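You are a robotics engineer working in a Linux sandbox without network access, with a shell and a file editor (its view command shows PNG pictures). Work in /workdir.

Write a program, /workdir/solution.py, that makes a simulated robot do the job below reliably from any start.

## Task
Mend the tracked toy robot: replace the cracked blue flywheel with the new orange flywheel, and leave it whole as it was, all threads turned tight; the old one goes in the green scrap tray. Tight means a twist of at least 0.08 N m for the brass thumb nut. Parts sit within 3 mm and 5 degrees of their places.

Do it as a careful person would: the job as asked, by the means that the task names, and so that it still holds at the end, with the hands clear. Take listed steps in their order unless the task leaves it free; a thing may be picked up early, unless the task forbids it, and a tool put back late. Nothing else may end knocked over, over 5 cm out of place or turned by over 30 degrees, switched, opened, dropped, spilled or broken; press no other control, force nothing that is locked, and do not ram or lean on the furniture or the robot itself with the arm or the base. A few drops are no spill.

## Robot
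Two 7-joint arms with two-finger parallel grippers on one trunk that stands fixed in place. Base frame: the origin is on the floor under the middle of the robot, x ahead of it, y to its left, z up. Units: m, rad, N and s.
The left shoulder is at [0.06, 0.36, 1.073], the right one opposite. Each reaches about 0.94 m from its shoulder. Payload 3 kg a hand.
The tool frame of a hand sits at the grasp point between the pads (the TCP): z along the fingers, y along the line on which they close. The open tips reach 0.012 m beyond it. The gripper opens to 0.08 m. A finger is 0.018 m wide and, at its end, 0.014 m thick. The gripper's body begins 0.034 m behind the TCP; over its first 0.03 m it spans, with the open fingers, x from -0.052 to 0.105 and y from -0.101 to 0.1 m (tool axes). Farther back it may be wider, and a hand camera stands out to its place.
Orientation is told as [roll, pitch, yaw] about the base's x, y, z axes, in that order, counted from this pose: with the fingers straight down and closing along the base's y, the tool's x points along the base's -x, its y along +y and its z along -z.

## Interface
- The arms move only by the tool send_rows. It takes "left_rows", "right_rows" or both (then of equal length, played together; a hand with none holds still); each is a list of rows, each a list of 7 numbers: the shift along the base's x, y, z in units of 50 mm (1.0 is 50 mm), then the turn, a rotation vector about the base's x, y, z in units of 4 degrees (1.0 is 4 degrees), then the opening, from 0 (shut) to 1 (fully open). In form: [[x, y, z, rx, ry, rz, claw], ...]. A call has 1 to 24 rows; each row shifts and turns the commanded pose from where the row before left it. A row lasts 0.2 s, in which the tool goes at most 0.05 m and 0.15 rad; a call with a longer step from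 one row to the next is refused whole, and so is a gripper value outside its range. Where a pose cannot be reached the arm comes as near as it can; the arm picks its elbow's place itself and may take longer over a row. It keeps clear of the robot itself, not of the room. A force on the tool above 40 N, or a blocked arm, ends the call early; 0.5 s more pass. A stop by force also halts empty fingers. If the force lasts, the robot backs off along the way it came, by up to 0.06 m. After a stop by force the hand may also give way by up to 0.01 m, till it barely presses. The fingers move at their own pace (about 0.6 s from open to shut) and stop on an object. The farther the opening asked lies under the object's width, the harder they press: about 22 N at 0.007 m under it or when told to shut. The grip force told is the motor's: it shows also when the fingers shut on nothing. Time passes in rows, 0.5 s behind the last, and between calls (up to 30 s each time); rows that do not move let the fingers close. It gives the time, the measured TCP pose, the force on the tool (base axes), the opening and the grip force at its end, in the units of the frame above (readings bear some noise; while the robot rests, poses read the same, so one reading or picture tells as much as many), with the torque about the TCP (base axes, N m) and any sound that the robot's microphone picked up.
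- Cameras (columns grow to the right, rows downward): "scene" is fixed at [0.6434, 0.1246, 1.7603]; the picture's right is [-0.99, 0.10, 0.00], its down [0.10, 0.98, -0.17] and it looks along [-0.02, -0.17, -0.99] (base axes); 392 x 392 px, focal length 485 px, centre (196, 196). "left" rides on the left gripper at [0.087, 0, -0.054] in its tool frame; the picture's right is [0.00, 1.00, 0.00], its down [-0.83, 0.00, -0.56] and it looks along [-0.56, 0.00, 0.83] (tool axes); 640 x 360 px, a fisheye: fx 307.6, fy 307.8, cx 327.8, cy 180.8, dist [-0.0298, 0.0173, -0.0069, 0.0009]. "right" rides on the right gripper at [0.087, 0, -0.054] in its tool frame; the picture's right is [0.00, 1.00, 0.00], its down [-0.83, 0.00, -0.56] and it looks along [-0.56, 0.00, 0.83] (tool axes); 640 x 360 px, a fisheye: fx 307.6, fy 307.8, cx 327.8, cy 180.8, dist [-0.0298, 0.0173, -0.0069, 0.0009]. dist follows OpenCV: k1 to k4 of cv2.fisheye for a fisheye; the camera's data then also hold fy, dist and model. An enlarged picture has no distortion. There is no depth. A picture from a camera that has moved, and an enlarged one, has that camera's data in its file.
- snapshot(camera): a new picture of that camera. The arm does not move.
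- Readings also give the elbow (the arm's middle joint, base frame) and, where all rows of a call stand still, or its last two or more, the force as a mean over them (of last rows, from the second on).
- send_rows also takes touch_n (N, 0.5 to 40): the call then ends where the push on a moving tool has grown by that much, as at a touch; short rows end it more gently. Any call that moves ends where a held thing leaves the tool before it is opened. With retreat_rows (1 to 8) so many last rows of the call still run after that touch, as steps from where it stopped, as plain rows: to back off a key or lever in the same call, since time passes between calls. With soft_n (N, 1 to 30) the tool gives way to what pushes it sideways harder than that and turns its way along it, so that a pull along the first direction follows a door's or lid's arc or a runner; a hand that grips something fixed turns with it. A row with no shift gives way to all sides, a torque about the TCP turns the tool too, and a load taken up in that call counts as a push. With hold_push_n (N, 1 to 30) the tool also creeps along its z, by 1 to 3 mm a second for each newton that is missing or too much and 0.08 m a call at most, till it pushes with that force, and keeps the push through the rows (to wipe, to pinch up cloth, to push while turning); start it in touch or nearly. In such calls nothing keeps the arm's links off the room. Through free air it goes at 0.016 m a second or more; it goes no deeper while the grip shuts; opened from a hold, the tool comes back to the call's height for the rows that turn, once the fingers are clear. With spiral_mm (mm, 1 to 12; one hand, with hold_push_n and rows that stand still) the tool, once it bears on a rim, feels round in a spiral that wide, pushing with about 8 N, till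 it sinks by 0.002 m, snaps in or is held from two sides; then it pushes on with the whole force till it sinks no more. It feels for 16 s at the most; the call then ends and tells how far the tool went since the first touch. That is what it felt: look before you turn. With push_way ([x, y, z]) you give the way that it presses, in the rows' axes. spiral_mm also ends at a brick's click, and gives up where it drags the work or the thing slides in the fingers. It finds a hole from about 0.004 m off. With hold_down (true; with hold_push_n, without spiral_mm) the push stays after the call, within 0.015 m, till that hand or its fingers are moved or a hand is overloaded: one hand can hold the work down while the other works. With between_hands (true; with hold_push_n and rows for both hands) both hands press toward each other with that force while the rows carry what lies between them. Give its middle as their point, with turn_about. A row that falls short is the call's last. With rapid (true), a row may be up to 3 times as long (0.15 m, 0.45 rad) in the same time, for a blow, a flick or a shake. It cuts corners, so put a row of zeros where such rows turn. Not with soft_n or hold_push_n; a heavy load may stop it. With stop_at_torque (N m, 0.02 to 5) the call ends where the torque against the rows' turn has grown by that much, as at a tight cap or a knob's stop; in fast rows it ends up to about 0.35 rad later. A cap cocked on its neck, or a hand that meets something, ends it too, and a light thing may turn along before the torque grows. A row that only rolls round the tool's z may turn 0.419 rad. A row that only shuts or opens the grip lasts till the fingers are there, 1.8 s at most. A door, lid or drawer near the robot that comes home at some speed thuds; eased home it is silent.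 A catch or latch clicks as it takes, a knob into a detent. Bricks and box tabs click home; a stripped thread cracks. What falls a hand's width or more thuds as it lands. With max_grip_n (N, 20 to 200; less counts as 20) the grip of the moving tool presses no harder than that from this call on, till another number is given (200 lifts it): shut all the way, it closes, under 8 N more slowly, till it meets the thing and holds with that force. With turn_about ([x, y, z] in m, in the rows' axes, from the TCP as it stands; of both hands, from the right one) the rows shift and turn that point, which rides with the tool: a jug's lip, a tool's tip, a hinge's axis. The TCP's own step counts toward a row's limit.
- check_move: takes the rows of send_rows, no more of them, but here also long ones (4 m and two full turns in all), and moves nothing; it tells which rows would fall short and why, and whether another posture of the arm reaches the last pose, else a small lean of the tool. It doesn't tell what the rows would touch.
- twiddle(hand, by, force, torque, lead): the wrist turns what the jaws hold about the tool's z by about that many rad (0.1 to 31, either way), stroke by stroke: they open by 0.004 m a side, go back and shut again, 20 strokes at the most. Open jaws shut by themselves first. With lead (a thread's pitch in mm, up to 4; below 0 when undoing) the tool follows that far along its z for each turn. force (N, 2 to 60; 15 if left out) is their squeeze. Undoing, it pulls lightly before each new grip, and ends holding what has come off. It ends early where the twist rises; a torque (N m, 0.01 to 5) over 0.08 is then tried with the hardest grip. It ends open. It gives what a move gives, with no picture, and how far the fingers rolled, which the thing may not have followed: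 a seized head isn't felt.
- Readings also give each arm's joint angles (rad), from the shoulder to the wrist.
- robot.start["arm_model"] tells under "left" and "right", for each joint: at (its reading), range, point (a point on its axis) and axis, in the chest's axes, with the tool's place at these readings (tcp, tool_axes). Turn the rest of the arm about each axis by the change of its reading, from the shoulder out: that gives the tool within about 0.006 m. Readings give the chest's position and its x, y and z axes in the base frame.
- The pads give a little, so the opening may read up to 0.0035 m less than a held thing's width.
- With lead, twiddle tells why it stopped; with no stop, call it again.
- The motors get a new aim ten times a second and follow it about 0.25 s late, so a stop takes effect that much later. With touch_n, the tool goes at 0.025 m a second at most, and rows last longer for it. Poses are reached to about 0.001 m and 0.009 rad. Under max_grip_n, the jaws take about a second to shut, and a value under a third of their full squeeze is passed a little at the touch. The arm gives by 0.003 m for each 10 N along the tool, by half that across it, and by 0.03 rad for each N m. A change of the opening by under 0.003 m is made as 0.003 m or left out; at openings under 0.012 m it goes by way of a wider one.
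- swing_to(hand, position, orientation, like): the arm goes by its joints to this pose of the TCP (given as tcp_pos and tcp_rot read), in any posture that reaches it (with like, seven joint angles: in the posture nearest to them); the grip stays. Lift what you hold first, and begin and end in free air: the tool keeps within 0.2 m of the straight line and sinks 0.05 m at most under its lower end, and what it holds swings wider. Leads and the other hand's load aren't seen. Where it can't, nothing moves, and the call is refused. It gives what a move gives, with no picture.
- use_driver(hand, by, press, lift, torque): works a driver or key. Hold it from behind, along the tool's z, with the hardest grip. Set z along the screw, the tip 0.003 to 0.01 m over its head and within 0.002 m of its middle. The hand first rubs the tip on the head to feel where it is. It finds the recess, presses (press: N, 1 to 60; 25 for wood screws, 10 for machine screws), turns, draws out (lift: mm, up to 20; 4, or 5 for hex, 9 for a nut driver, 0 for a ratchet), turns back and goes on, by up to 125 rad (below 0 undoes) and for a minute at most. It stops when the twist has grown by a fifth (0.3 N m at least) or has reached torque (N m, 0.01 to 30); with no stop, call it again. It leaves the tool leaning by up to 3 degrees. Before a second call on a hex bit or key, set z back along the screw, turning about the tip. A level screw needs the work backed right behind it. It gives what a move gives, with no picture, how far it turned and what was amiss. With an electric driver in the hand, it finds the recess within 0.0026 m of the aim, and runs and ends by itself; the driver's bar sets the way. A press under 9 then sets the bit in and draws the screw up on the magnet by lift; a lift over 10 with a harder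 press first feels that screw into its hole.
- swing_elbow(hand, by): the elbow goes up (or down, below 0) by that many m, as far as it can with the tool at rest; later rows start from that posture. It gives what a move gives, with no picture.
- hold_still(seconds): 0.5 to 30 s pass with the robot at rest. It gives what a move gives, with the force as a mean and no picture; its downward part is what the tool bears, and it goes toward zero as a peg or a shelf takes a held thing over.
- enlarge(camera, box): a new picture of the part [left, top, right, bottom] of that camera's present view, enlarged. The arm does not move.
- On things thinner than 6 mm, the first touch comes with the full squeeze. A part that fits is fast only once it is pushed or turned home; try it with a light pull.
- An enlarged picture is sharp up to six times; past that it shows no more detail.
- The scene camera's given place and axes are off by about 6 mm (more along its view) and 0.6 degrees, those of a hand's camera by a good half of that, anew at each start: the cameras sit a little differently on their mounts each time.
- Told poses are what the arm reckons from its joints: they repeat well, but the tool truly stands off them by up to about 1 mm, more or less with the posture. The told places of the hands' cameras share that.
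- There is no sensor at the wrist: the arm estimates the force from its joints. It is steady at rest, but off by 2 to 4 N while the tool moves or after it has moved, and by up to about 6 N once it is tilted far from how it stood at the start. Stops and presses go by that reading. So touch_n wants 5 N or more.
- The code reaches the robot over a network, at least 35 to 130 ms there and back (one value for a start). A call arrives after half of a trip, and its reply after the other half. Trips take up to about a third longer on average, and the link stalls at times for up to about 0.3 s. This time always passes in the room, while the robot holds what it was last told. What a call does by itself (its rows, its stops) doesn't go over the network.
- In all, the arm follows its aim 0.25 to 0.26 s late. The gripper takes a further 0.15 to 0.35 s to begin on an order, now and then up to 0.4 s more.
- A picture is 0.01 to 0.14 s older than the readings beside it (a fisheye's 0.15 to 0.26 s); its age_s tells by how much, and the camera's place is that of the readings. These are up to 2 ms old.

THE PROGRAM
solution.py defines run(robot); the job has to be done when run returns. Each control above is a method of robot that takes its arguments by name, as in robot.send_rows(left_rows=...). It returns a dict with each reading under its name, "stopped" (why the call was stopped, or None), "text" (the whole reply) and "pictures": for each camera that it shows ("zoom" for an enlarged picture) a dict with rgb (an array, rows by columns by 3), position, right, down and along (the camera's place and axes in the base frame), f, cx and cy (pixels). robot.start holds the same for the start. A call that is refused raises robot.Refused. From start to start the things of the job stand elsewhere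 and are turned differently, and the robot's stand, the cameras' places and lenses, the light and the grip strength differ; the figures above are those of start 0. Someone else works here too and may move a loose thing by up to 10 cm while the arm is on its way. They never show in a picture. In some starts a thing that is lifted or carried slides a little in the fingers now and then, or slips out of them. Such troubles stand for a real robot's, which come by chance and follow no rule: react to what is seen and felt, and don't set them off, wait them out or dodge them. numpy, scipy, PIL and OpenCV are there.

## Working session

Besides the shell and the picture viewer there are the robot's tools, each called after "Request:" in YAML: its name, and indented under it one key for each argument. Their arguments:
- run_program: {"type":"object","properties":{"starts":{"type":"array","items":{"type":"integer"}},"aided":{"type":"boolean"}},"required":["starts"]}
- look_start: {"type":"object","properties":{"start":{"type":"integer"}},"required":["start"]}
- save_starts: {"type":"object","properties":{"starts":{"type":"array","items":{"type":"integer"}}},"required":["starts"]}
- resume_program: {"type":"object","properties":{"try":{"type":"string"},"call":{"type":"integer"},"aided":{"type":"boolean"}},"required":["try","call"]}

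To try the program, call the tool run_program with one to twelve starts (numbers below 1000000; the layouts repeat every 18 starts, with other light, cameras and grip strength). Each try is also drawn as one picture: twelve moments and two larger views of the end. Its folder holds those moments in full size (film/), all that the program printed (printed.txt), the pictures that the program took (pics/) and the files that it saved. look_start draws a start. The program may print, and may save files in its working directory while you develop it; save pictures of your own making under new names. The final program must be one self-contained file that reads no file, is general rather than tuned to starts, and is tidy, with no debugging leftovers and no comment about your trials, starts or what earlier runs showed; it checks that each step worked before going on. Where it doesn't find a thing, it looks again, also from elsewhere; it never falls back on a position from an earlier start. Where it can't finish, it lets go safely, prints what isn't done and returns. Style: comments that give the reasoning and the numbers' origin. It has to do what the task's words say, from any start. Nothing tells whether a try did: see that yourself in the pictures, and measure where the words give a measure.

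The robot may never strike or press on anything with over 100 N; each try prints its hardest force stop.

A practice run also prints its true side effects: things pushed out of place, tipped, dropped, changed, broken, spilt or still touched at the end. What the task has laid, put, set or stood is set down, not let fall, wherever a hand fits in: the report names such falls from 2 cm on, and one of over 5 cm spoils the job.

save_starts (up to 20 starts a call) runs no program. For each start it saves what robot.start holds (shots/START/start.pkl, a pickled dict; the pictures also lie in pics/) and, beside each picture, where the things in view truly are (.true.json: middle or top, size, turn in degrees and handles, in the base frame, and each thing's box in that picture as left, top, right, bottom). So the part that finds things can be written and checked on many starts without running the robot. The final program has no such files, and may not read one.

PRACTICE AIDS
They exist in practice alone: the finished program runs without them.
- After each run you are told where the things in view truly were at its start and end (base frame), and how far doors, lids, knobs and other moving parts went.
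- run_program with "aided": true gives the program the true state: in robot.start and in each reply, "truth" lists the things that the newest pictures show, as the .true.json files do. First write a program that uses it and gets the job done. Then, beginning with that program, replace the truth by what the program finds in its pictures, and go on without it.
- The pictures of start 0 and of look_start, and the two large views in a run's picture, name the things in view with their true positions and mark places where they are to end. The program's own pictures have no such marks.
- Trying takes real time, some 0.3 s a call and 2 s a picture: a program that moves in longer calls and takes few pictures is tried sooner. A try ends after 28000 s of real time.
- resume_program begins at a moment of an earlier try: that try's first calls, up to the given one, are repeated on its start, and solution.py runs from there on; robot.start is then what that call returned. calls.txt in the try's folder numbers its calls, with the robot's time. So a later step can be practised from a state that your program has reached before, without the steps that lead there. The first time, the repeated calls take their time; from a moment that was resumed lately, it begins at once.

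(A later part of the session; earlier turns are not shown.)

View /tmp/t.png

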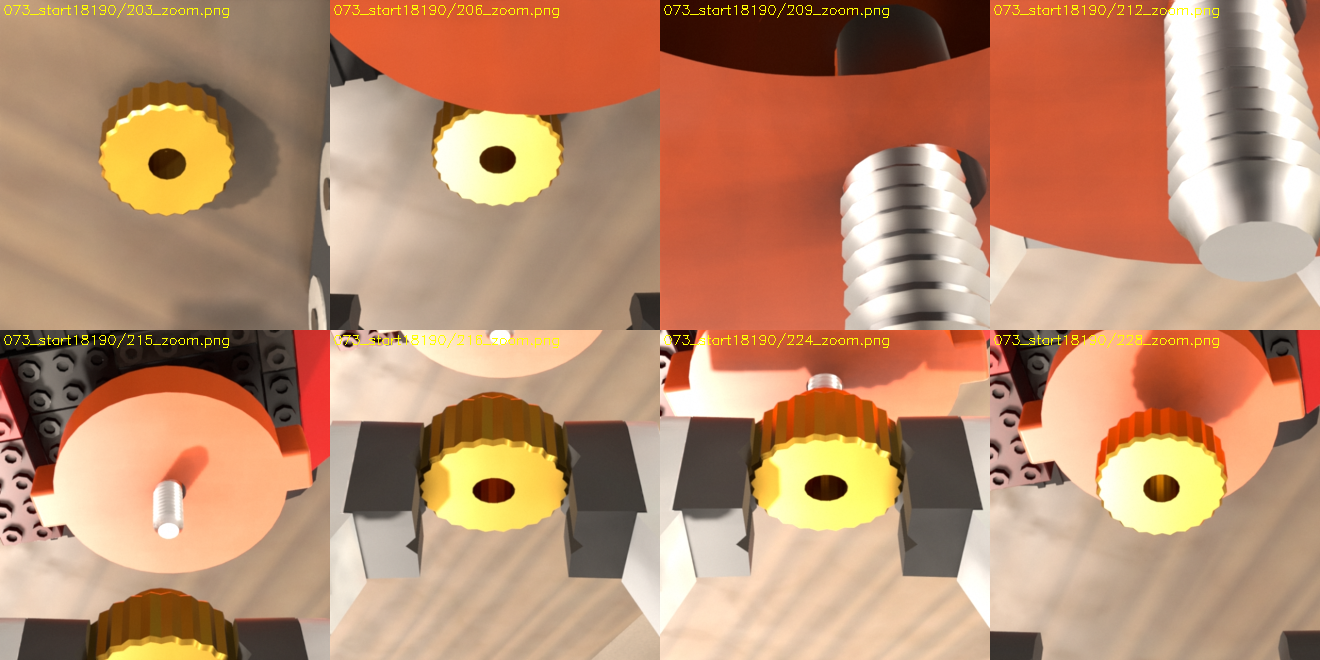

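```bash
cd /workdir; wc -l src/*.py; cat dev/build.sh; cat src/f_steps.py
```

```text
   116 src/a_head.py
   452 src/b_vision.py
   213 src/c_hand.py
   145 src/d_map.py
   361 src/e_job.py
   681 src/f_steps.py
  1968 total
#!/bin/bash
cd /workdir; cat src/[a-z]_*.py > solution.py; [ "$1" = final ] || cat dev/tracing.py $1 >> solution.py; python3 -c "import ast;ast.parse(open('solution.py').read())" && python3 -m pyflakes solution.py 2>/dev/null | head; wc -l solution.py


# ---------------------------------------------------------------------------------------------
# Taking and placing the parts

NUT_GAP = 36 * MM       # the opening at which the hand turns freely round the nut

Place = namedtuple("Place", "top cost yaw", defaults=(0, None))     # yaw: of a wheel's lugs, if it matters
Grip = namedtuple("Grip", "hand held yaw width")


class Handler(Bench):
    """Picks parts up, lays them down and puts them on the stud."""

    def __init__(self, robot):
        super().__init__(robot)
        self.refused = []       # places where a part found no footing
        self.missed = []        # the grips that have been tried in vain since the last good one

    def rating(self, hand, kind, held, top, yaws, gap):
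        if apart(top, self.where["toy"].at) > ON_AXIS:
            return rate(hand, held, top, yaws, gap, self.terrain(kind))
        # Upright fingers are clear of the toy all round the stud, so the hand must not lean there.
        if held.axes[2, 2] > -np.cos(0.15):
            return np.full(len(yaws), -np.inf)
        return rate(hand, held, top, yaws, gap, self.terrain(kind, "toy", *self.stack()))

    def grips(self, kind, part):
        """Each way to take a part in this pose, with a score for each yaw of the hand, counted from the part's."""
        yaws = part.yaw + STEPS
        closing = abs(heading(yaws + TURN / 4) @ part.axes)     # the line on which the pads close, in the part's axes
        widths = {2 * RADIUS[kind]: 0}
        if kind in WHEELS:
            # On the rim, a pad is clear of the lugs from 40 degrees off. The lugs' ends will do, too.
            off_lugs = np.degrees(np.arctan2(closing[:, 1], closing[:, 0]))
            widths = {48 * MM: np.interp(off_lugs, [40, 60], [-0.4, 0], left=-np.inf),
                      58 * MM: np.where(off_lugs < (20 if part.tumbled else 2.5), -0.8, -np.inf)}
        # The pads have to meet a tumbled part's rim squarely, and the hand should be able to lean it level.
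        slant = np.arctan2(heading(yaws) @ part.upper_side, part.upper_side[2]) * part.tumbled
        for hand, pitch, width in product(self.hands, LEANS, widths):
            held = grip_on(HEIGHT[kind] - 2.5 * MM, pitch)
            scores = self.rating(hand, kind, held, grip_point(kind, part), yaws, width + 14 * MM)
            scores += widths[width] - 2 * abs(pitch) - 0.5 * (not hand.calibrated)
            scores -= 4 * abs(pitch - slant - np.clip(pitch - slant, LEANS[0], LEANS[-1]))
            scores -= np.interp(closing[:, 2], [0.05, 0.2], [0, 1], right=np.inf)
            scores -= 0.3 * sum(abs(yaws - grip.yaw) < 0.4 for grip in self.missed if grip.hand is hand)
            if scores.max() > -np.inf:
                yield Grip(hand, held, part.yaw, width), scores

    def placings(self, kind, grip, part_yaw, place):
        """Scores for going from each yaw of the hand (rows) to each yaw at the place (columns), and those yaws."""
        yaws = grip.yaw + STEPS + (0 if place.yaw is None else wrap(place.yaw - part_yaw, TURN / 2))
        turns = STEPS - STEPS[:, None]
        scores = self.rating(grip.hand, kind, grip.held, place.top, yaws, grip.width + 8 * MM) - 0.05 * abs(turns)
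        if place.yaw is not None:
            scores[abs(wrap(turns, TURN / 2)) > 0.01] = -np.inf
        return scores - place.cost, yaws

    def choose_grip(self, kind, places):
        """The best grip that suits both the part's present place and one of these, or None."""
        best, choice = -np.inf, None
        for grip, taking in self.grips(kind, self.where[kind]):
            for place in places:
                scores = taking + self.placings(kind, grip, grip.yaw, place)[0].max(1)
                if scores.max() > best:
                    best, choice = scores.max(), grip._replace(yaw=grip.yaw + STEPS[scores.argmax()])
        return choice

    def choose_place(self, hand, places):
        """The best of these places for the part as it is held now, and the hand's yaw there, or None."""
        grip, best, choice = Grip(hand, hand.held, hand.aim[5], hand.width), -np.inf, None
        # A part that sits askew in the fingers touches down early, with its edge or a fingertip.
        at, angles = levelling(hand.held, HEIGHT[hand.load] * UP, 0)
        corners = np.vstack([*solids(hand.load, hand.held), hand.outline(hand.width + 8 * MM)])
        early = (0.5 * MM - Pose(at, tool_axes(angles)).points(corners)[:, 2].min()) * UP
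        for place in (place._replace(top=place.top + early) for place in places):
            scores, yaws = self.placings(hand.load, grip, hand.pose.carry(hand.held).yaw, place)
            scores = scores[len(STEPS) // 2]
            if scores.max() > best:
                best, choice = scores.max(), (place, yaws[scores.argmax()])
        return choice

    def spots(self, kind):
        """Free places on the table from which the hand that works on the stud can take the part again.
        The table's edge is not known, so they keep to where things stood, or a little beyond if need be."""
        low, high = self.area
        tops = box(np.arange(low[0] - 0.035, high[0] + 0.06, 0.015), np.arange(low[1] - 0.035, high[1] + 0.1, 0.015),
                   [self.table + HEIGHT[kind]])
        terrain, now = self.terrain(kind), self.where[kind].at if kind in self.where else self.carrier().pose.at
        free = [terrain.top(tops, SPAN[kind] + margin * MM) <= self.table + MM for margin in (8, 14, 20, 32, 45)]
        usable = (free[0] & (apart(tops, self.where["tray"].at) > 0.07)
                  & (self.worker.spare_reach(tops, FINGERS_DOWN) > 10 * MM))
        for place in self.refused:
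            usable &= apart(tops, place) > 0.03
        cost = (3 * apart(tops, self.where["toy"].at) + 3 * apart(tops, now) - 0.5 * np.sum(free, 0)
                + 10 * apart(tops, np.clip(tops[:, :2], low, high)) + (tops[:, :2] < low - 0.025).any(1))
        order = np.flatnonzero(usable)[cost[usable].argsort()]
        # The best few, a spread of the others, and some at which the other hand can leave the part, too.
        shared = order[np.min([hand.spare_reach(tops[order], FINGERS_DOWN) for hand in self.hands], 0) > 6 * MM]
        return [Place(tops[i], cost[i]) for i in sorted({*order[:8], *order[8::10][:12], *shared[::2][:6]})]

    def close_on(self, kind, grip):
        """Come down round a part and shut the fingers on it. It is measured from above and again
        between the fingers, since it may be moved at any time."""
        hand, planned = grip.hand, self.where[kind]
        at, angles = levelling(grip.held, grip_point(kind, planned), grip.yaw)
        self.travel(hand, at + HOVER * UP, angles, gap=grip.width + 14 * MM)
        seen = self.inspect(hand, kind)
        turned = wrap(seen.yaw - planned.yaw, TURN / 2) if kind in WHEELS else 0
        if apart(seen.at, planned.at) > 5 * MM or abs(seen.at - planned.at)[2] > 3 * MM \
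                or max(abs(turned), planned.relative(seen).tilt) > 0.15:
            raise Retry(f"the {NAME[kind]} lies otherwise than was planned for")
        at, angles = levelling(grip.held, grip_point(kind, seen), grip.yaw + turned)
        if hand.move(at + HOVER / 2 * UP, angles, step=10 * MM, touch_n=TOUCH):
            hand.move(at, step=4 * MM, touch_n=TOUCH)
        if hand.pose.at[2] - at[2] > 2 * MM:
            raise Retry(f"the fingers met something on their way down to the {NAME[kind]}")
        with suppress(Lost):    # from this low a neighbour may hide it; the opening will tell if it is gone
            if apart(self.inspect(hand, kind).at, seen.at) > 3 * MM:
                raise Retry(f"the {NAME[kind]} was moved")
        hand.move(gap=0)
        if not hand.grips(grip.width):
            hand.move(gap=grip.width + 14 * MM)
            raise Lost(f"the fingers did not shut on the {NAME[kind]}")

    def take(self, kind, places):
        """The hand that holds the part, in a grip that suits one of the places; None if there is no such grip."""
        if self.carrier():
            if self.carrier().load == kind:
                return self.carrier()
            self.set_aside(self.carrier().load)
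            raise Retry("another part had to be laid down first")
        if kind in self.fallen:
            self.look_closely(kind)
        grip = self.choose_grip(kind, places)
        while grip and not grip.hand.calibrated:
            self.calibrate(grip.hand, kind)
            grip = self.choose_grip(kind, places)
        if grip is None:
            return None
        self.missed.append(grip)
        self.close_on(kind, grip)
        self.missed.clear()
        hand, from_stud = grip.hand, self.on_stud(kind)
        held = hand.pose.relative(self.where[kind])
        if from_stud and kind == "nut" and self.thread_holds(hand):
            hand.move(gap=NUT_GAP)
            raise Retry("the nut is not free of the thread yet")
        way_up = self.where["toy"].at[2] + HEIGHT[kind] - self.where[kind].at[2] if from_stud else 0
        hand.hold(kind, held, grip.width)
        del self.where[kind]
        if not hand.rise(way_up + 8 * MM, step=4 * MM):
            raise Retry(f"the {NAME[kind]} could not be lifted")
        self.inspect_load(hand)
        return hand

    def thread_holds(self, hand):
        """If the thread has hold of the nut, the toy comes up with it: lift only 5 mm, look, and go back if so."""
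        hand.rise(5 * MM, step=2 * MM)
        for kind in filter(self.on_stud, WHEELS):
            wheel = self.see(hand, kind, self.where[kind], 5 * MM, 6 * MM, by_colour=False)
            if wheel is None or wheel.at[2] - self.where[kind].at[2] > 2 * MM:
                hand.rise(-5 * MM, step=2 * MM)
                return True
        return False

    def inspect_load(self, hand):
        """Measure how the part sits in the fingers: it may have slid. Returns its pose in the room."""
        kind, guess = hand.load, hand.pose.carry(hand.held)
        # It can only slide along the pads, and swing about the line on which they close.
        for reach, steps in ((8 * MM, 2), (2 * PAD, 8)):
            view = hand.grips(hand.width) and hand.close(guess.at, SPAN[kind] + reach + 2 * MM)
            pose = view and fit_swung(view, MODEL[kind], guess, hand.pose.axes[:, 1], reach, steps)
            if pose and pose.share > FOUND:
                hand.held = hand.pose.relative(pose)
                return pose
            hand.move()     # for a fresh reading of the opening
        raise Lost(f"the {NAME[kind]} is not seen between the fingers")

    def lower_onto(self, hand, top):
        """Lower the load until it bears on something. True if that is at the height expected."""
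        level = levelling(hand.held, top, hand.aim[5])[0][2]
        for depth, step in ((-4 * MM, 4 * MM), (8 * MM, 1.5 * MM)):
            drop = hand.aim[2] - level + depth
            if drop > MM and not (hand.grips(hand.width) and hand.rise(-drop, step=step, touch_n=TOUCH)):
                break
        if not hand.grips(hand.width):
            raise Lost(f"the {NAME[hand.load]} slipped out of the fingers")
        return abs(hand.pose.at[2] - level) < 4 * MM

    def release(self, hand):
        self.where[hand.load] = hand.pose.carry(hand.held)
        hand.load = None
        hand.move(gap=hand.width + 8 * MM)
        hand.rise(HOVER, step=12 * MM)

    def lay(self, hand, places, in_tray=False):
        kind, choice = hand.load, self.choose_place(hand, places)
        if choice is None:
            raise Retry(f"there is no room to lay the {NAME[kind]} down")
        top, yaw = choice[0].top, choice[1]
        self.travel(hand, *levelling(hand.held, top + (TRAY_RIM + 8 * MM if in_tray else 12 * MM) * UP, yaw))
        if in_tray:
            tray = self.inspect(hand, "tray")
            if apart(tray.at, top) > 4 * MM:
                raise Retry("the tray stands otherwise than was planned for")
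        seen = None
        with suppress(Lost):    # a load that cannot be made out is set down by feel alone
            seen = self.inspect_load(hand)
            hand.move(*levelling(hand.held, np.array([*top[:2], seen.at[2]]), yaw))
        if not self.lower_onto(hand, top) and seen:
            self.refused.append(top)
            hand.rise(20 * MM)
            raise Lost(f"the {NAME[kind]} found no footing where it was to be laid")
        self.release(hand)
        self.inspect(hand, kind)

    def turn_over(self, giver):
        """Pass an upside-down nut to the other hand, which then holds it the right way up. The two face
        each other with their fingers crosswise, high enough for their bodies to clear what is on the table."""
        taker = next(hand for hand in self.hands if hand is not giver)
        middle = np.array([min(np.mean(self.area, 0)[0], 0.65), 0, self.table + 0.24])
        giving, taking = ([-hand.side * TURN / 4, hand.side * TURN / 8, 0] for hand in (giver, taker))
        x, _, z = giver.held.axes[:, 2]
        giving = tool_axes(giving) @ rotation([0, -np.arctan(x / z), 0])    # less the lean that it took the nut with
        self.travel(giver, middle + [0, 0.04 * giver.side, 0], [0, 0, 0])
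        arrived = giver.move(middle, Rotation.from_matrix(giving @ FINGERS_DOWN).as_euler("xyz"), step=15 * MM)
        grip, along = grip_on(HEIGHT["nut"] - 4 * MM), tool_axes(taking)[:, 2]
        # The taker reaches out first and turns sideways then, so that its elbow passes over the shoulder.
        if arrived and taker.move(middle - 0.2 * along) and taker.move(middle - 0.1 * along, taking, NUT_GAP + 6 * MM):
            with suppress(Retry):
                nut = self.inspect_load(giver)
                at = nut.at - tool_axes(taking) @ grip.at
                if taker.move(at - 25 * MM * along) and taker.move(at, step=5 * MM):
                    taker.move(gap=0)
        if taker.grips(giver.width):
            taker.hold("nut", taker.pose.relative(nut), giver.width)
            giver.load = None
        full, empty = (taker, giver) if taker.load else (giver, taker)
        empty.move(gap=NUT_GAP + 6 * MM)
        empty.move(empty.aim[:3] - 0.08 * empty.pose.axes[:, 2], step=15 * MM)
        self.park(empty)
        full.move(angles=[0, 0, 0])
        full.unwind()
        if not full.calibrated:     # then the other camera has told better where the nut is
            held, seen = full.held, self.inspect_load(full)
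            full.shift(full.pose.carry(held).at - seen.at)
            full.held = held

    def drags(self, kind):
        """The shifts by which a part can slide without meeting anything, each with its merit."""
< truncated lines 262-383 >
...hand.rise(12 * MM, step=4 * MM)
        self.set_aside(kind)
        raise Retry(f"the {NAME[kind]} would not go on the stud")


# ---------------------------------------------------------------------------------------------
# The job

TOOTH = TURN / 24       # of the nut's knurl
FIRM_PUSH = 15          # N; under it the toy stands a twist of over 0.15 N m before it slides round


class Job(Handler):
    def __init__(self, robot):
        super().__init__(robot)
        self.tight_height = None    # of the nut over the wheel, as it was found
        self.press = 8 * MM         # how much lower the hand has to aim for the firm push
        self.scrapped = self.tight = self.checked = False

    def over_nut(self):
        """Bring the hand over the nut. Returns the range of yaws in which it is free to turn there."""
        hand, top = self.worker, self.seat("nut")
        low, high = hand.yaw_range(top)
        yaws = np.arange(low + 0.2, high - 0.2, 0.05)
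        at, angles = levelling(grip_on(HEIGHT["nut"]), top, yaws)
        room = self.terrain("toy", *self.stack()).room(hand.outline(NUT_GAP), at, tool_axes(angles))
        room *= hand.spare_reach(at, tool_axes(angles)) > 2 * MM
        for least, width in ((3, 1.2), (2, 1), (1, 3 * TOOTH)):
            runs, count = label(room >= least)
            arc = max((yaws[runs == k + 1] for k in range(count)), key=len, default=yaws[:1])
            if arc[-1] - arc[0] >= width:
                self.travel(hand, self.where["nut"].at + HOVER * UP, [0, 0, arc.mean()], gap=NUT_GAP)
                return arc[0], arc[-1]
        self.extend_map(hand, "nut")
        raise Retry("the hand has no room to turn the nut")

    def nut_rise(self):
        """How far the nut stands above its tight place, to about 0.3 mm, from one picture of it and the wheel."""
        view = self.worker.close(self.where["nut"].at - 8 * MM * UP, 40 * MM)
        stack = self.stack()
        nut = self.measure(view, "nut", self.where["nut"], 12 * MM, 8 * MM)
        if nut:
            self.note("nut", nut)
        wheel = nut and self.measure(view, stack[-1], self.where[stack[-1]], 5 * MM, 5 * MM)
        if not wheel or stack != self.stack():
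            raise Lost("the nut is not on the wheel as it was")
        self.where[stack[-1]] = wheel
        if self.tight_height is None:
            self.tight_height = nut.at[2] - wheel.at[2]
        return nut.at[2] - wheel.at[2] - self.tight_height

    def inspect_toy(self):
        """Measure the nut, the wheel and the toy's heading. Returns the nut's rise."""
        rise = self.nut_rise()
        if not self.inspect_heading(self.worker):
            self.worker.rise(HOVER, step=15 * MM)
            if not self.inspect_heading(self.worker):
                raise Lost("the toy's heading cannot be made out")
        return rise

    def stroke(self, start, turn, press):
        """Grip the nut with the hand at the yaw `start` and turn it (above 0 undoes it). The toy stands
        loose, so the hand also pushes it on the table, by aiming `press` lower. Returns that push."""
        hand, nut = self.worker, self.where["nut"]
        at = nut.at + (TIP - HEIGHT["nut"] + 3.5 * MM) * UP     # the fingertips stay 3.5 mm over the wheel
        back = hand.changed(at, [0, 0, start])
        if not hand.follow([hand.changed(at), back, [*back[:6], 0]], 8 * MM) or not hand.grips(2 * RADIUS["nut"]):
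            hand.move(gap=NUT_GAP)
            raise Lost("the fingers did not shut on the nut")
        pressed = at - press * UP
        turned = hand.follow([hand.changed(pressed), hand.changed(pressed, [0, 0, start + turn])], 3 * MM)
        push = hand.read("force")[2]
        # Ease off before opening, or the fingertips would spring onto the wheel.
        eased = [*hand.aim[:2], hand.pose.at[2]]
        hand.follow([hand.changed(eased), hand.changed(eased, gap=NUT_GAP)])
        if not turned:
            raise Lost("the hand was stopped while it turned the nut")
        seat = self.seat("nut")[2]
        height = np.clip(nut.at[2] + LEAD * turn / TURN, seat, seat + THREAD)
        self.where["nut"] = upright([*nut.at[:2], height], nut.yaw)
        return push

    def spin(self, arc, turns):
        """Run the loose nut along its thread, in strokes as long as there is room for."""
        count = int(np.ceil(abs(turns) * TURN / (arc[1] - arc[0])))
        turn = turns * TURN / count
        for _ in range(count):
            self.stroke(np.mean(arc) - turn / 2, turn, self.press / 2)

    def firm_strokes(self, arc, way):
        """Work the nut at the stiff end of its thread (`way` 1 undoes it), in strokes so short that the toy
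        cannot swing far. The arm's torque reading is too rough for a twist of 0.08 N m, so the camera judges:
        a nut that follows a stroke of 1.5 teeth ends half a tooth off. Yields, for each stroke,
        whether the nut moved on the stud, and how far it dragged the toy along."""
        for count in range(26):
            toy, nut = self.where["toy"].yaw, self.where["nut"].yaw
            # Each grip begins two whole teeth back from where the last one ended, so it sits square at once.
            push = self.stroke(np.mean(arc) - way * (count % 4) * TOOTH / 2, way * 1.5 * TOOTH, self.press)
            # The arm is twice as soft when stretched out as it is near the trunk.
            self.press = np.clip(self.press * np.clip(FIRM_PUSH / max(push, 1), 0.85, 1.15), 6 * MM, 11.5 * MM)
            self.inspect_toy()
            dragged = wrap(self.where["toy"].yaw - toy)
            yield abs(wrap(self.where["nut"].yaw - nut - dragged, TOOTH)) > TOOTH / 5, way * dragged

    def loosen(self, arc):
        """The thread is stiff over its last 35 degrees: three strokes in a row get the nut past that."""
        free = swing = 0
        for moved, dragged in self.firm_strokes(arc, 1):
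            free, swing = (free + 1 if moved and dragged < 0.05 else 0), swing + dragged
            if free == 3:
                return
            if swing > 1:
                break
        raise Retry("the nut does not come loose")

    def remove_nut(self):
        arc = self.over_nut()
        rise = self.inspect_toy()
        if rise < 0.5 * MM:
            self.loosen(arc)
        elif rise > THREAD - LEAD:
            # A nut that has fallen back on the stud jams on the end of the thread until it is run on a little.
            self.spin(arc, -1)
            rise = self.nut_rise()
        while rise < THREAD - 2 * LEAD:
            before = rise
            self.spin(arc, 2.25)
            rise = self.nut_rise()
            if rise - before < LEAD:
                raise Retry("the nut does not come up")
        # Half a turn more than the rest of the thread allows for the error of the measured rise.
        self.spin(arc, max(THREAD - rise, 0) / LEAD + 0.5)
        self.worker.rise(HOVER, step=15 * MM)
        self.set_aside("nut")

    def scrap_old(self):
        place = [Place(self.where["tray"].at + (TRAY_FLOOR + HEIGHT["old"]) * UP)]
        hand = self.take("old", place)
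        if hand and self.choose_place(hand, place):
            self.lay(hand, place, in_tray=True)
        elif not self.in_tray("old"):
            self.set_aside("old")
        self.scrapped = self.in_tray("old")

    def tighten(self):
        """Spin the nut down until it is nearly home, since the toy would swing round with a long
        stroke that went too far. Then go on firmly until the nut turns no more: until it drags the
        toy along, or slips in the pads at their full squeeze. Either takes over 0.12 N m."""
        arc = self.over_nut()
        # Counting the turns is more exact than the pictures in between, which only show that the nut follows.
        turns = (min(self.nut_rise(), THREAD) - 0.45 * MM) / LEAD
        spells = int(np.ceil((turns - 0.7) / 2))
        for _ in range(spells):
            self.spin(arc, -turns / spells)
            if self.nut_rise() > THREAD - 0.75 * MM:
                self.worker.rise(HOVER, step=15 * MM)
                self.set_aside("nut")
                raise Retry("the thread did not take")
        self.inspect_toy()
        strokes = []
        for stroke in self.firm_strokes(arc, -1):
            strokes.append(stroke)
            moved, dragged = np.transpose(strokes)
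            if len(strokes) >= 2 and dragged[-3:].sum() > 0.12 or len(strokes) >= 4 and not moved[-4:].any():
                self.check_tight()
                return
        raise Retry("the nut does not get tight")

    def check_tight(self):
        self.worker.move(self.where["nut"].at + HOVER * UP, step=15 * MM)
        self.tight, self.checked = self.inspect_toy() < 0.5 * MM, False

    def toy_error(self):
        return wrap(self.toy_yaw - self.where["toy"].yaw)

    def straighten_toy(self):
        """Turn the toy back by its tight nut. With no push on it, it slides at a fifth of the nut's twist."""
        arc = self.over_nut()
        self.inspect_toy()
        longest = arc[1] - arc[0] - TOOTH
        turn = np.clip(self.toy_error(), -longest, longest)
        start = np.mean(arc) - turn / 2
        self.stroke(start + wrap(self.where["nut"].yaw - start, TOOTH), turn, -1 * MM)
        self.where["toy"] = upright(self.where["toy"].at, self.where["toy"].yaw + turn)
        self.check_tight()

    def lug_error(self):
        return wrap(self.where["toy"].yaw + self.lugs - self.where["new"].yaw, TURN / 2)

    def align_wheel(self):
        """The wheel spins freely on its hub: rest the fingertips on it, with about 5 N, and turn its
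        lugs to where the old wheel's stood."""
        hand, arc = self.worker, self.over_nut()
        self.inspect_toy()
        turn = np.clip(self.lug_error(), arc[0] - arc[1], arc[1] - arc[0])
        touching, start = self.where["new"].at + TIP * UP, np.mean(arc) - turn / 2
        hand.move(touching + 20 * MM * UP, [0, 0, start])
        if hand.move(touching - 3 * MM * UP, step=4 * MM):
            hand.move(angles=[0, 0, start + turn])
        self.check_tight()

    def last_look(self):
        """With the hands clear, see that everything is still where it belongs."""
        self.look_again()
        self.checked = self.stack() == ["nut", "new"] and self.in_tray("old")

    def next_step(self):
        """What has to be done next, as (its name, the step), judged by where the things are now."""
        if not (self.worker and self.worker.calibrated):
            return "find the things", self.survey
        if self.unsure:
            return "find the things again", self.look_again
        for kind in ("nut", "new"):
            if kind in self.where and (self.where[kind].tumbled or self.in_tray(kind)):
                return f"lay the {NAME[kind]} ready again", partial(self.set_aside, kind)
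        if not self.on_stud("new"):
            if self.on_stud("nut"):
                return "take off the nut", self.remove_nut
            if not self.on_table("nut"):
                return "lay the nut aside", partial(self.set_aside, "nut")
        if not (self.scrapped and self.in_tray("old")):
            return "lay the old wheel in the tray", self.scrap_old
        if not self.on_stud("new"):
            return "put on the new wheel", partial(self.mount, "new", self.lugs)
        if not self.on_stud("nut"):
            self.tight = False
            return "put the nut back on", partial(self.mount, "nut")
        if not self.tight:
            return "tighten the nut", self.tighten
        # Half of what the task allows: 30 degrees for a thing, 5 for a part.
        if abs(self.toy_error()) > np.radians(15):
            return "turn the toy back", self.straighten_toy
        if abs(self.lug_error()) > np.radians(2.5):
            return "set the wheel's lugs straight", self.align_wheel
        return (None, None) if self.checked else ("check the finished toy", self.last_look)

    def back_off(self):
        """After a step has failed: open fingers that have lost their load, and lift empty ones clear."""
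        for hand in self.hands:
            if hand.load and not hand.grips(hand.width):
                print(f"The {NAME[hand.load]} has slipped out of the fingers.")
                self.fallen.add(hand.load)
                self.release(hand)
                self.robot.hold_still(seconds=1)    # let the part come to rest
                self.unsure = True
            elif not hand.load and hand.aim[2] < self.table + 0.11:
                hand.rise(HOVER, step=12 * MM)

    def look_again(self):
        """A loaded hand is in the way of a full search, so at the second doubt it lays its load down."""
        hand = self.carrier()
        if hand:
            hand.doubts += 1
            if hand.doubts == 2:
                self.set_aside(hand.load)
        toy = self.where["toy"]
        self.find_all()
        # The work hardly shifts the toy. If someone else has moved it, that is not to be undone.
        if apart(self.where["toy"].at, toy.at) > 20 * MM:
            self.toy_yaw += self.where["toy"].yaw - toy.yaw

    def mend(self):
        """Take one step after another. Returns the name of the step that had to be given up, or None."""
        tries = Counter()
        while True:
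            name, step = self.next_step()
            if step is None:
                return None
            tries[name] += 1
            if tries[name] > 12:
                return name
            try:
                self.unsure = False
                step()
                if step == self.look_again:     # searches count only while they fail
                    del tries[name]
            except (Retry, self.robot.Refused) as reason:
                print(f"Trying to {name}: {reason}.")
                self.unsure = isinstance(reason, Lost)
                self.back_off()

    def let_go(self):
        """Set down whatever is still held, at worst right where it is, and take the hands away."""
        if self.carrier():
            with suppress(Retry, self.robot.Refused):
                self.set_aside(self.carrier().load)
        for hand in self.hands:
            with suppress(Retry, self.robot.Refused):
                if hand.load:
                    hand.move([*hand.aim[:2], self.table + TIP], step=3 * MM, touch_n=TOUCH)
                    self.release(hand)
                self.park(hand)

    def undone(self):
        done = {"the old wheel laid in the tray": self.scrapped, "the new wheel put on": self.on_stud("new"),
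                "the nut tightened on it": self.tight, "the finished toy checked": self.checked}
        return [goal for goal in done if not done[goal]]


def run(robot):
    job = Job(robot)
    try:
        failed_step = job.mend()
    finally:
        job.let_go()
    if failed_step:
        print(f"Could not {failed_step}. Not done: {', '.join(job.undone())}.")
    else:
        print("The toy robot is mended.")
```

```bash
cd /workdir; cat src/e_job.py
```

```text
# ---------------------------------------------------------------------------------------------
# Finding and following the things

WHEELS = ("old", "new")
FOUND = 0.5         # a right fit is borne out along 0.6 or more of its edges, a wrong one along under 0.4
HOVER = 45 * MM     # from this far above its grip the hand's camera has a part in plain view
ON_AXIS = 5 * MM    # only a part with the stud in its bore can rest this near to the stud's axis


def correct_camera(sightings, level):
    """The camera's correction and the part's place that make all sightings of a level part agree,
    and the worst misfit in units of the expected error. `level` is the part's height, if known."""
    def misfits(unknown):
        shift, turn, place = unknown[:3], rotation(unknown[3:6]), unknown[6:]
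        rows = []
        for view, pose in sightings:
            told = View(view.picture, np.zeros(6))
            point, axis = view.axes @ (pose.at - view.eye), view.axes @ pose.axes[:, 2]
            far = np.linalg.norm(point)
            rows += [(told.eye + (shift + turn @ point) @ told.axes - place) / (0.005 * far),
                     (turn @ axis @ told.axes)[:2] / (0.03 * far)]
        # A hand's camera sits about 4 mm and 0.006 rad off its told place.
        rows += [shift / (4 * MM), unknown[3:6] / 0.006, [0 if level is None else (place[2] - level) / (0.2 * MM)]]
        return np.concatenate(rows)

    result = least_squares(misfits, np.r_[np.zeros(6), sightings[-1][1].at], x_scale=MM)
    return result.x[:6], result.x[6:], abs(result.fun[:-7]).max()


class Bench:
    """Knows where the things are, and moves the hands among them."""

    def __init__(self, robot):
        self.robot = robot
        self.scene = Camera(robot, "scene")
        self.hands = [Hand(robot, "left"), Hand(robot, "right")]
        self.table = 0.8        # a table's usual height: only the middle of the first search
        self.where = {}         # the pose of each thing that is not in a hand
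        self.fallen = set()     # the parts that may no longer lie level
        self.unsure = False     # whether they have to be looked for again
        self.clutter = None
        self.worker = None      # the hand that reaches the stud best
        self.rounds = 0         # of looking at a part from all sides
        self.area = None        # the corners of the part of the table on which the things stood
        self.toy_yaw = None     # as the toy was found
        self.lugs = None        # the old wheel's yaw on the toy

    def seat(self, kind):
        return self.where["toy"].at + (NUT_TOP if kind == "nut" else WHEEL_TOP) * UP

    def on_stud(self, kind):
        """A nut counts as on once the stud is in its bore, whether or not the thread has taken."""
        if kind not in self.where or "toy" not in self.where or self.where[kind].tilt > 0.3:
            return False
        off = self.where[kind].at - self.seat(kind)
        return np.linalg.norm(off[:2]) < ON_AXIS and -5 * MM < off[2] < 2.5 * MM + THREAD * (kind == "nut")

    def stack(self):
        return [kind for kind in RADIUS if self.on_stud(kind)]

    def on_table(self, kind):
        return kind in self.where and self.where[kind].at[2] < self.table + HEIGHT[kind] + 8 * MM \
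            and not self.in_tray(kind)

    def over_tray(self, point):
        return abs(self.where["tray"].relative(Pose(point)).at[:2]).max() < 42 * MM

    def over_toy(self, point):
        x, y, _ = self.where["toy"].relative(Pose(point)).at / MM
        return -54 < x < 63 and abs(y) < 35

    def in_tray(self, kind):
        return kind in self.where and self.over_tray(self.where[kind].at) \
            and self.where[kind].at[2] < self.table + TRAY_RIM

    def carrier(self):
        return next((hand for hand in self.hands if hand.load), None)

    def observer(self, kind):
        return min(self.hands, key=lambda hand: (not hand.calibrated, apart(hand.shoulder, self.where[kind].at)))

    def terrain(self, *omit):
        things = tuple((kind, pose) for kind, pose in self.where.items() if kind not in omit)
        return terrain_of(self.clutter, np.count_nonzero(self.clutter.solid), things, self.table)

    def clear_heights(self, hand, aims):
        """For each aim, the lowest height at which the hand and its load pass 16 mm from everything."""
        if self.clutter is None:
            return aims[:, 2]
        outline = hand.outline(aims[-1, 6])
        if hand.load:
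            outline = np.vstack([outline, *solids(hand.load, hand.held), hand.held.points(-HEIGHT[hand.load] * UP)])
        return aims[:, 2] + self.terrain().shortfall(outline, aims[:, :3], tool_axes(aims[:, 3:6]), 16 * MM)

    def travel(self, hand, at, angles, gap=None, viewpoint=False):
        """Go to a pose in a straight line, rising only as far as the things on the way demand, so
        that a load is never higher than it has to be. A mere viewpoint need not be met exactly."""
        for other in self.hands:
            if other is not hand:
                self.park(other)
        goal, step = hand.changed(at, angles, gap), (15 if hand.load else 40) * MM
        legs = int(max(np.linalg.norm(goal[:3] - hand.aim[:3]) / step, abs(goal - hand.aim)[3:6].sum() / 0.135)) + 1
        line = np.linspace(hand.changed(gap=gap), goal, 5 * legs + 1)
        needed = maximum_filter1d(self.clear_heights(hand, line), 11)[::5]
        path = line[::5]
        path[:, 2] = np.maximum(path[:, 2], needed)
        # No dipping between two high stretches.
        path[:, 2] = np.minimum(np.maximum.accumulate(path[:, 2]), np.maximum.accumulate(path[::-1, 2])[::-1])
        if viewpoint:
            goal[2] = max(goal[2], self.clear_heights(hand, goal[None])[0])
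        path = np.vstack([path, goal, goal])
        for aim in path:
            aim[:3] = hand.within_reach(aim[:3], aim[3:6])
        if not hand.follow(path, step) and (hand.reply["stopped"] or not viewpoint):
            raise Lost(f"the {hand.name} hand was stopped on its way")
        # After an early stop the robot's aim and the one kept here can differ by a little.
        hand.aim[:3] += 0.4 * (hand.pose.at - hand.aim[:3])

    def park(self, hand):
        if not hand.load and not hand.parked:
            above = hand.within_reach(np.array([*hand.aim[:2], max(hand.aim[2], self.table + 0.2)]), hand.aim[3:6])
            if not hand.follow([hand.changed(above), hand.changed(hand.home, [0, 0, 0])]):
                raise Lost(f"the {hand.name} hand was stopped on its way back")
            hand.unwind()
            hand.parked = True

    def model(self, kind):
        """The thing's model, less the edges that are hidden by what sits on the stud."""
        if kind == "toy":
            return MODEL[kind].covered([(0, 25, -21, -11), (24, 6, -21, -11), (-24, 6, -21, -11), (0, 12.5, -11, 9)])
        if kind in WHEELS and self.on_stud(kind):
            return WHEEL.covered([(0, 7, 0, 6), (0, 12.3, 5, 20)] if self.on_stud("nut") else [(0, 3, 0, 11)])
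        return MODEL[kind]

    def measure(self, view, kind, guess, reach, depth, lean=0.05):
        """The thing's pose in this picture, or None if it is not near the guess."""
        if view is None:
            return None
        if kind in RADIUS:
            pose = fit(view, self.model(kind), guess, reach, depth, lean=lean)
        else:
            pose = fit_flat(view.green() if kind == "tray" else view, self.model(kind), guess, reach, 0.6)
        return pose if pose.share > FOUND else None

    def see(self, camera, kind, guess, reach=12 * MM, depth=12 * MM, by_colour=True):
        """Take an enlarged picture and measure the thing in it."""
        view = camera.close(guess.at, SPAN[kind] + reach + 4 * MM)
        if view is None:
            return None
        if camera is self.carrier():
            view.block(np.vstack(solids(camera.load, camera.pose.carry(camera.held))))
        pose = self.measure(view, kind, guess, reach, depth)
        # A part that has fallen may lie any way up, and the nut's outline is much the same upside down.
        if kind in self.fallen and not (pose and pose.share > 0.88):
            middle = (pose or guess).points(-HEIGHT[kind] / 2 * UP)
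            other = fit_tumbled(view, kind, middle, reach, min(depth, 40 * MM))
            # Either face of a wheel that stands on its rim can pass for its top: keep to the same one.
            if kind in WHEELS and guess.relative(other).tilt > 2.8:
                other = Pose(other.points(-HEIGHT[kind] * UP), other.axes * [1, -1, -1], other.share)
            # From as far off as the scene camera, a slight tilt is hard to tell from none.
            margin = 0.15 if camera is self.scene and other.tilt < 0.4 else 0.02
            if other.share > (pose.share + margin if pose else FOUND + 0.05):
                pose = other
        return None if pose and by_colour and kind in RADIUS and not colour_fits(view, kind, pose) else pose

    def search(self, camera, wide, kind):
        """Look closely at the likeliest places in a wide picture."""
        if kind in RADIUS:
            # A part may lie on the table or on the toy; at first the table's height is open, too.
            level, lift, depth = 35 * MM, 0, (0.06 if self.clutter else 0.12)
        else:
            level, lift, depth = 27 * MM, (STUD_TIP if kind == "toy" else 0) - 27 * MM, 0
        for guess in candidates(wide, kind, self.table + level, 4):
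            # In a wide picture the toy's two red ends are much alike.
            for turn in (0, TURN / 2) if kind == "toy" else (0,):
                pose = self.see(camera, kind, upright(guess.at + lift * UP, guess.yaw + turn), depth=depth)
                if pose:
                    return pose
        return None

    def lookouts(self, kind):
        """Bring the hands' cameras to one view after another: from two sides over the place where
        the thing was last, then over the table in front of each arm."""
        places = [(hand, np.array([0.62, 0.15 * hand.side, 0])) for hand in self.hands]
        if kind in self.where:
            places.insert(0, (self.observer(kind), self.where[kind].at))
        for hand, place in places:
            for yaw in np.linspace(*hand.yaw_range(place), 7)[1::2]:
                at = np.array([*place[:2], self.table + 0.24]) - 0.05 * heading(yaw)
                self.travel(hand, at, [0, 0, yaw], viewpoint=True)
                yield hand

    def looks_for(self, kind, wide):
        """One look after another: where it was, all over the scene picture, on the stud, then with the hands."""
        if kind in self.where:
            yield self.see(self.scene, kind, self.where[kind])
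        yield self.search(self.scene, wide, kind)
        if kind in RADIUS and "toy" in self.where:
            yield self.see(self.scene, kind, upright(self.seat(kind)))
        # A loaded hand looks only from where it is. What it does not find, its own arm may well hide.
        for hand in [self.carrier()] if self.carrier() else self.lookouts(kind):
            yield self.search(hand, hand.wide(), kind)
        if self.carrier():
            yield self.where[kind]

    def find(self, kind, wide):
        pose = next(filter(None, self.looks_for(kind, wide)), None)
        for hand in self.hands:
            self.park(hand)
        if pose is None:
            self.fallen.update({kind} & RADIUS.keys())
            raise Lost(f"the {NAME[kind]} is nowhere to be seen")
        return pose

    def at_rest(self, kind, pose, view):
        """The scene camera tells distances only roughly: put a part at the height of what it lies on."""
        seat = self.seat(kind)[2]
        at = view.at_height(pose.at, np.clip(pose.at[2], seat, seat + THREAD * (kind == "nut")))
        if pose.tumbled or apart(at, self.where["toy"].at) > ON_AXIS or pose.at[2] < at[2] - 22 * MM:
            middle = pose.points(-HEIGHT[kind] / 2 * UP)
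            floors = (TRACK_TOP, STUD_TIP) if self.over_toy(middle) else [TRAY_FLOOR * self.over_tray(middle)] * 2
            foot = lowest(kind, pose) - self.table
            at = view.at_height(pose.at, pose.at[2] - foot + np.clip(foot, *floors))
        # If it is much higher than that, it lies on something else.
        return Pose(at, pose.axes) if pose.at[2] < at[2] + 22 * MM else pose

    def find_all(self):
        for hand in self.hands:
            self.park(hand)
        wide = self.scene.wide()
        for kind in ("toy", "tray", *RADIUS):
            if not any(hand.load == kind for hand in self.hands):
                pose = self.find(kind, wide)
                self.where[kind] = self.at_rest(kind, pose, wide) if kind in RADIUS else pose
        return wide

    def note(self, kind, pose):
        """Keep a part's new pose. If it is on the stud, the toy and the other parts there have moved with it."""
        if self.on_stud(kind):
            shift = (pose.at - self.where[kind].at) * [1, 1, 0]
            for other in ("toy", *self.stack()):
                self.where[other] = self.where[other].shifted(shift)
        self.where[kind] = pose.shifted(max(0, self.table - lowest(kind, pose)) * UP) if kind in RADIUS else pose

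    def inspect(self, hand, kind):
        """Measure a thing from where the hand is now. Its place tells well enough which wheel it is."""
        pose = self.see(hand, kind, self.where[kind], depth=(25 if kind in self.fallen else 12) * MM, by_colour=False)
        if pose is None:
            raise Lost(f"the {NAME[kind]} is not where it was")
        self.note(kind, pose)
        if not pose.tumbled:
            self.fallen.discard(kind)
        return pose

    def orbit(self, hand, kind, high):
        """Bring the hand's camera to four sides of a part, each round to others than the round before."""
        self.rounds += high
        yaws = np.linspace(*hand.yaw_range(self.where[kind].at) + [0.3, -0.3], 4) + (0, 0, 0.3, -0.3)[self.rounds % 4]
        for yaw in yaws if high else yaws[::-1]:
            at = self.where[kind].at + (0.22 * UP - 0.08 * heading(yaw) if high else 0.065 * UP)
            self.travel(hand, at, [0, 0, yaw], gap=0.08, viewpoint=True)
            yield self.where[kind]

    def look_closely(self, kind):
        """The scene camera tells a fallen part's height and tilt too roughly to plan a grip by."""
        hand = self.observer(kind)
        for _ in self.orbit(hand, kind, False):
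            with suppress(Lost):
                self.inspect(hand, kind)
                break

    def circle(self, hand, kind, sightings, high, level):
        """Look at a part from four sides and correct the camera by it. From high up, also return
        wide pictures for the map."""
        pictures = []
        for part in self.orbit(hand, kind, high):
            if high:
                pictures.append(hand.wide())
            doubt = 12 * MM if sightings else 25 * MM
            view = hand.close(part.at, SPAN[kind] + doubt)
            pose = self.measure(view, kind, part, doubt, doubt)
            if pose:
                sightings.append((view, pose))
                fix, place, misfit = correct_camera(sightings, level)
                if misfit > 6:
                    raise Lost(f"the {NAME[kind]} moved while it was being measured")
                hand.fix = fix
                self.note(kind, upright(place, pose.yaw))
        if len(sightings) < (2 if high else 5):
            raise Lost(f"the {NAME[kind]} could not be seen from enough sides")
        return [View(view.picture, hand.fix, view.blocked) for view in pictures]

    def calibrate(self, hand, kind):
        """Correct a hand's camera on a level part at rest, and fill in the map round that part."""
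        if self.where[kind].tumbled:
            kind = min(RADIUS, key=lambda kind: (self.where[kind].tumbled, apart(hand.shoulder, self.where[kind].at)))
        if self.on_stud(kind):
            kind = self.stack()[-1]
        level = self.seat(kind)[2] if self.on_stud(kind) else self.table + HEIGHT[kind] if self.on_table(kind) else None
        sightings = []
        for view in self.circle(hand, kind, sightings, True, level):
            self.clutter.carve(view, self.where, self.table)
        self.circle(hand, kind, sightings, False, level)
        hand.calibrated = True

    def extend_map(self, hand, kind):
        """Where there seems to be no room, more views may show that the map is only too cautious."""
        if not hand.calibrated:
            self.calibrate(hand, kind)
        for _ in self.orbit(hand, kind, True):
            self.clutter.carve(hand.wide(), self.where, self.table)

    def survey(self):
        """Find the things, map the table round the toy, and calibrate the hand that will work on it."""
        self.clutter, self.where, sightings = None, {}, []
        for hand in self.hands:
            self.park(hand)
        wheel = self.where["old"] = self.find("old", self.scene.wide())
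        self.table = wheel.at[2] - WHEEL_TOP - STUD_TIP
        hand = self.worker = max(self.hands, key=lambda hand: hand.spare_reach(wheel.at, FINGERS_DOWN))
        pictures = self.circle(hand, "old", sightings, True, None)
        self.park(hand)
        wheel = self.where["old"]
        self.table = wheel.at[2] - WHEEL_TOP - STUD_TIP
        seen = self.see(self.scene, "old", wheel, 25 * MM, 30 * MM)
        if seen:
            self.scene.shift(wheel.at - seen.at)
        self.where["nut"] = upright(wheel.at + HEIGHT["nut"] * UP)
        pictures.append(self.find_all())
        if self.stack() != ["nut", "old"]:
            raise Lost("the old wheel and the nut are not seen on the toy")
        # Looking straight down, the scene camera tells these angles best.
        self.toy_yaw = self.where["toy"].yaw
        self.lugs = self.where["old"].yaw - self.toy_yaw
        self.clutter = Clutter(wheel.at)
        for view in pictures:
            self.clutter.carve(view, self.where, self.table)
        places = [self.where[kind].at[:2] for kind in ("toy", "tray", "new")]
        self.area = np.min(places, 0), np.max(places, 0)
        self.circle(hand, "old", sightings, False, None)

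        # Pictures leave the height open by a few mm, so feel for the top of the nut.
        nut, held = self.where["nut"].at * [1, 1, 0] + (self.where["old"].at[2] + HEIGHT["nut"]) * UP, grip_on(0)
        yaw = STEPS[rate(hand, held, nut, STEPS, 12 * MM, self.terrain("toy", *self.stack())).argmax()]
        self.travel(hand, nut + (TIP + 15 * MM) * UP, [0, 0, yaw], gap=12 * MM)
        touched = not hand.rise(-30 * MM, step=1.5 * MM, touch_n=TOUCH)
        level = hand.pose.at[2] - TIP - HEIGHT["nut"]
        hand.rise(HOVER)
        hand.fix, place, misfit = correct_camera(sightings, level)
        if not touched or misfit > 6 or abs(hand.fix[:3]).max() > 15 * MM:
            raise Lost("the nut was not felt where it was seen")
        error = (level - WHEEL_TOP - STUD_TIP - self.table) * UP
        self.table += error[2]
        self.scene.shift(error)
        self.where = {kind: pose.shifted(error) for kind, pose in self.where.items()}
        self.where["toy"] = upright(place - WHEEL_TOP * UP, self.where["toy"].yaw)
        for kind in ("old", "nut"):
            self.where[kind] = upright(self.seat(kind), self.where[kind].yaw)
        hand.calibrated = True
```

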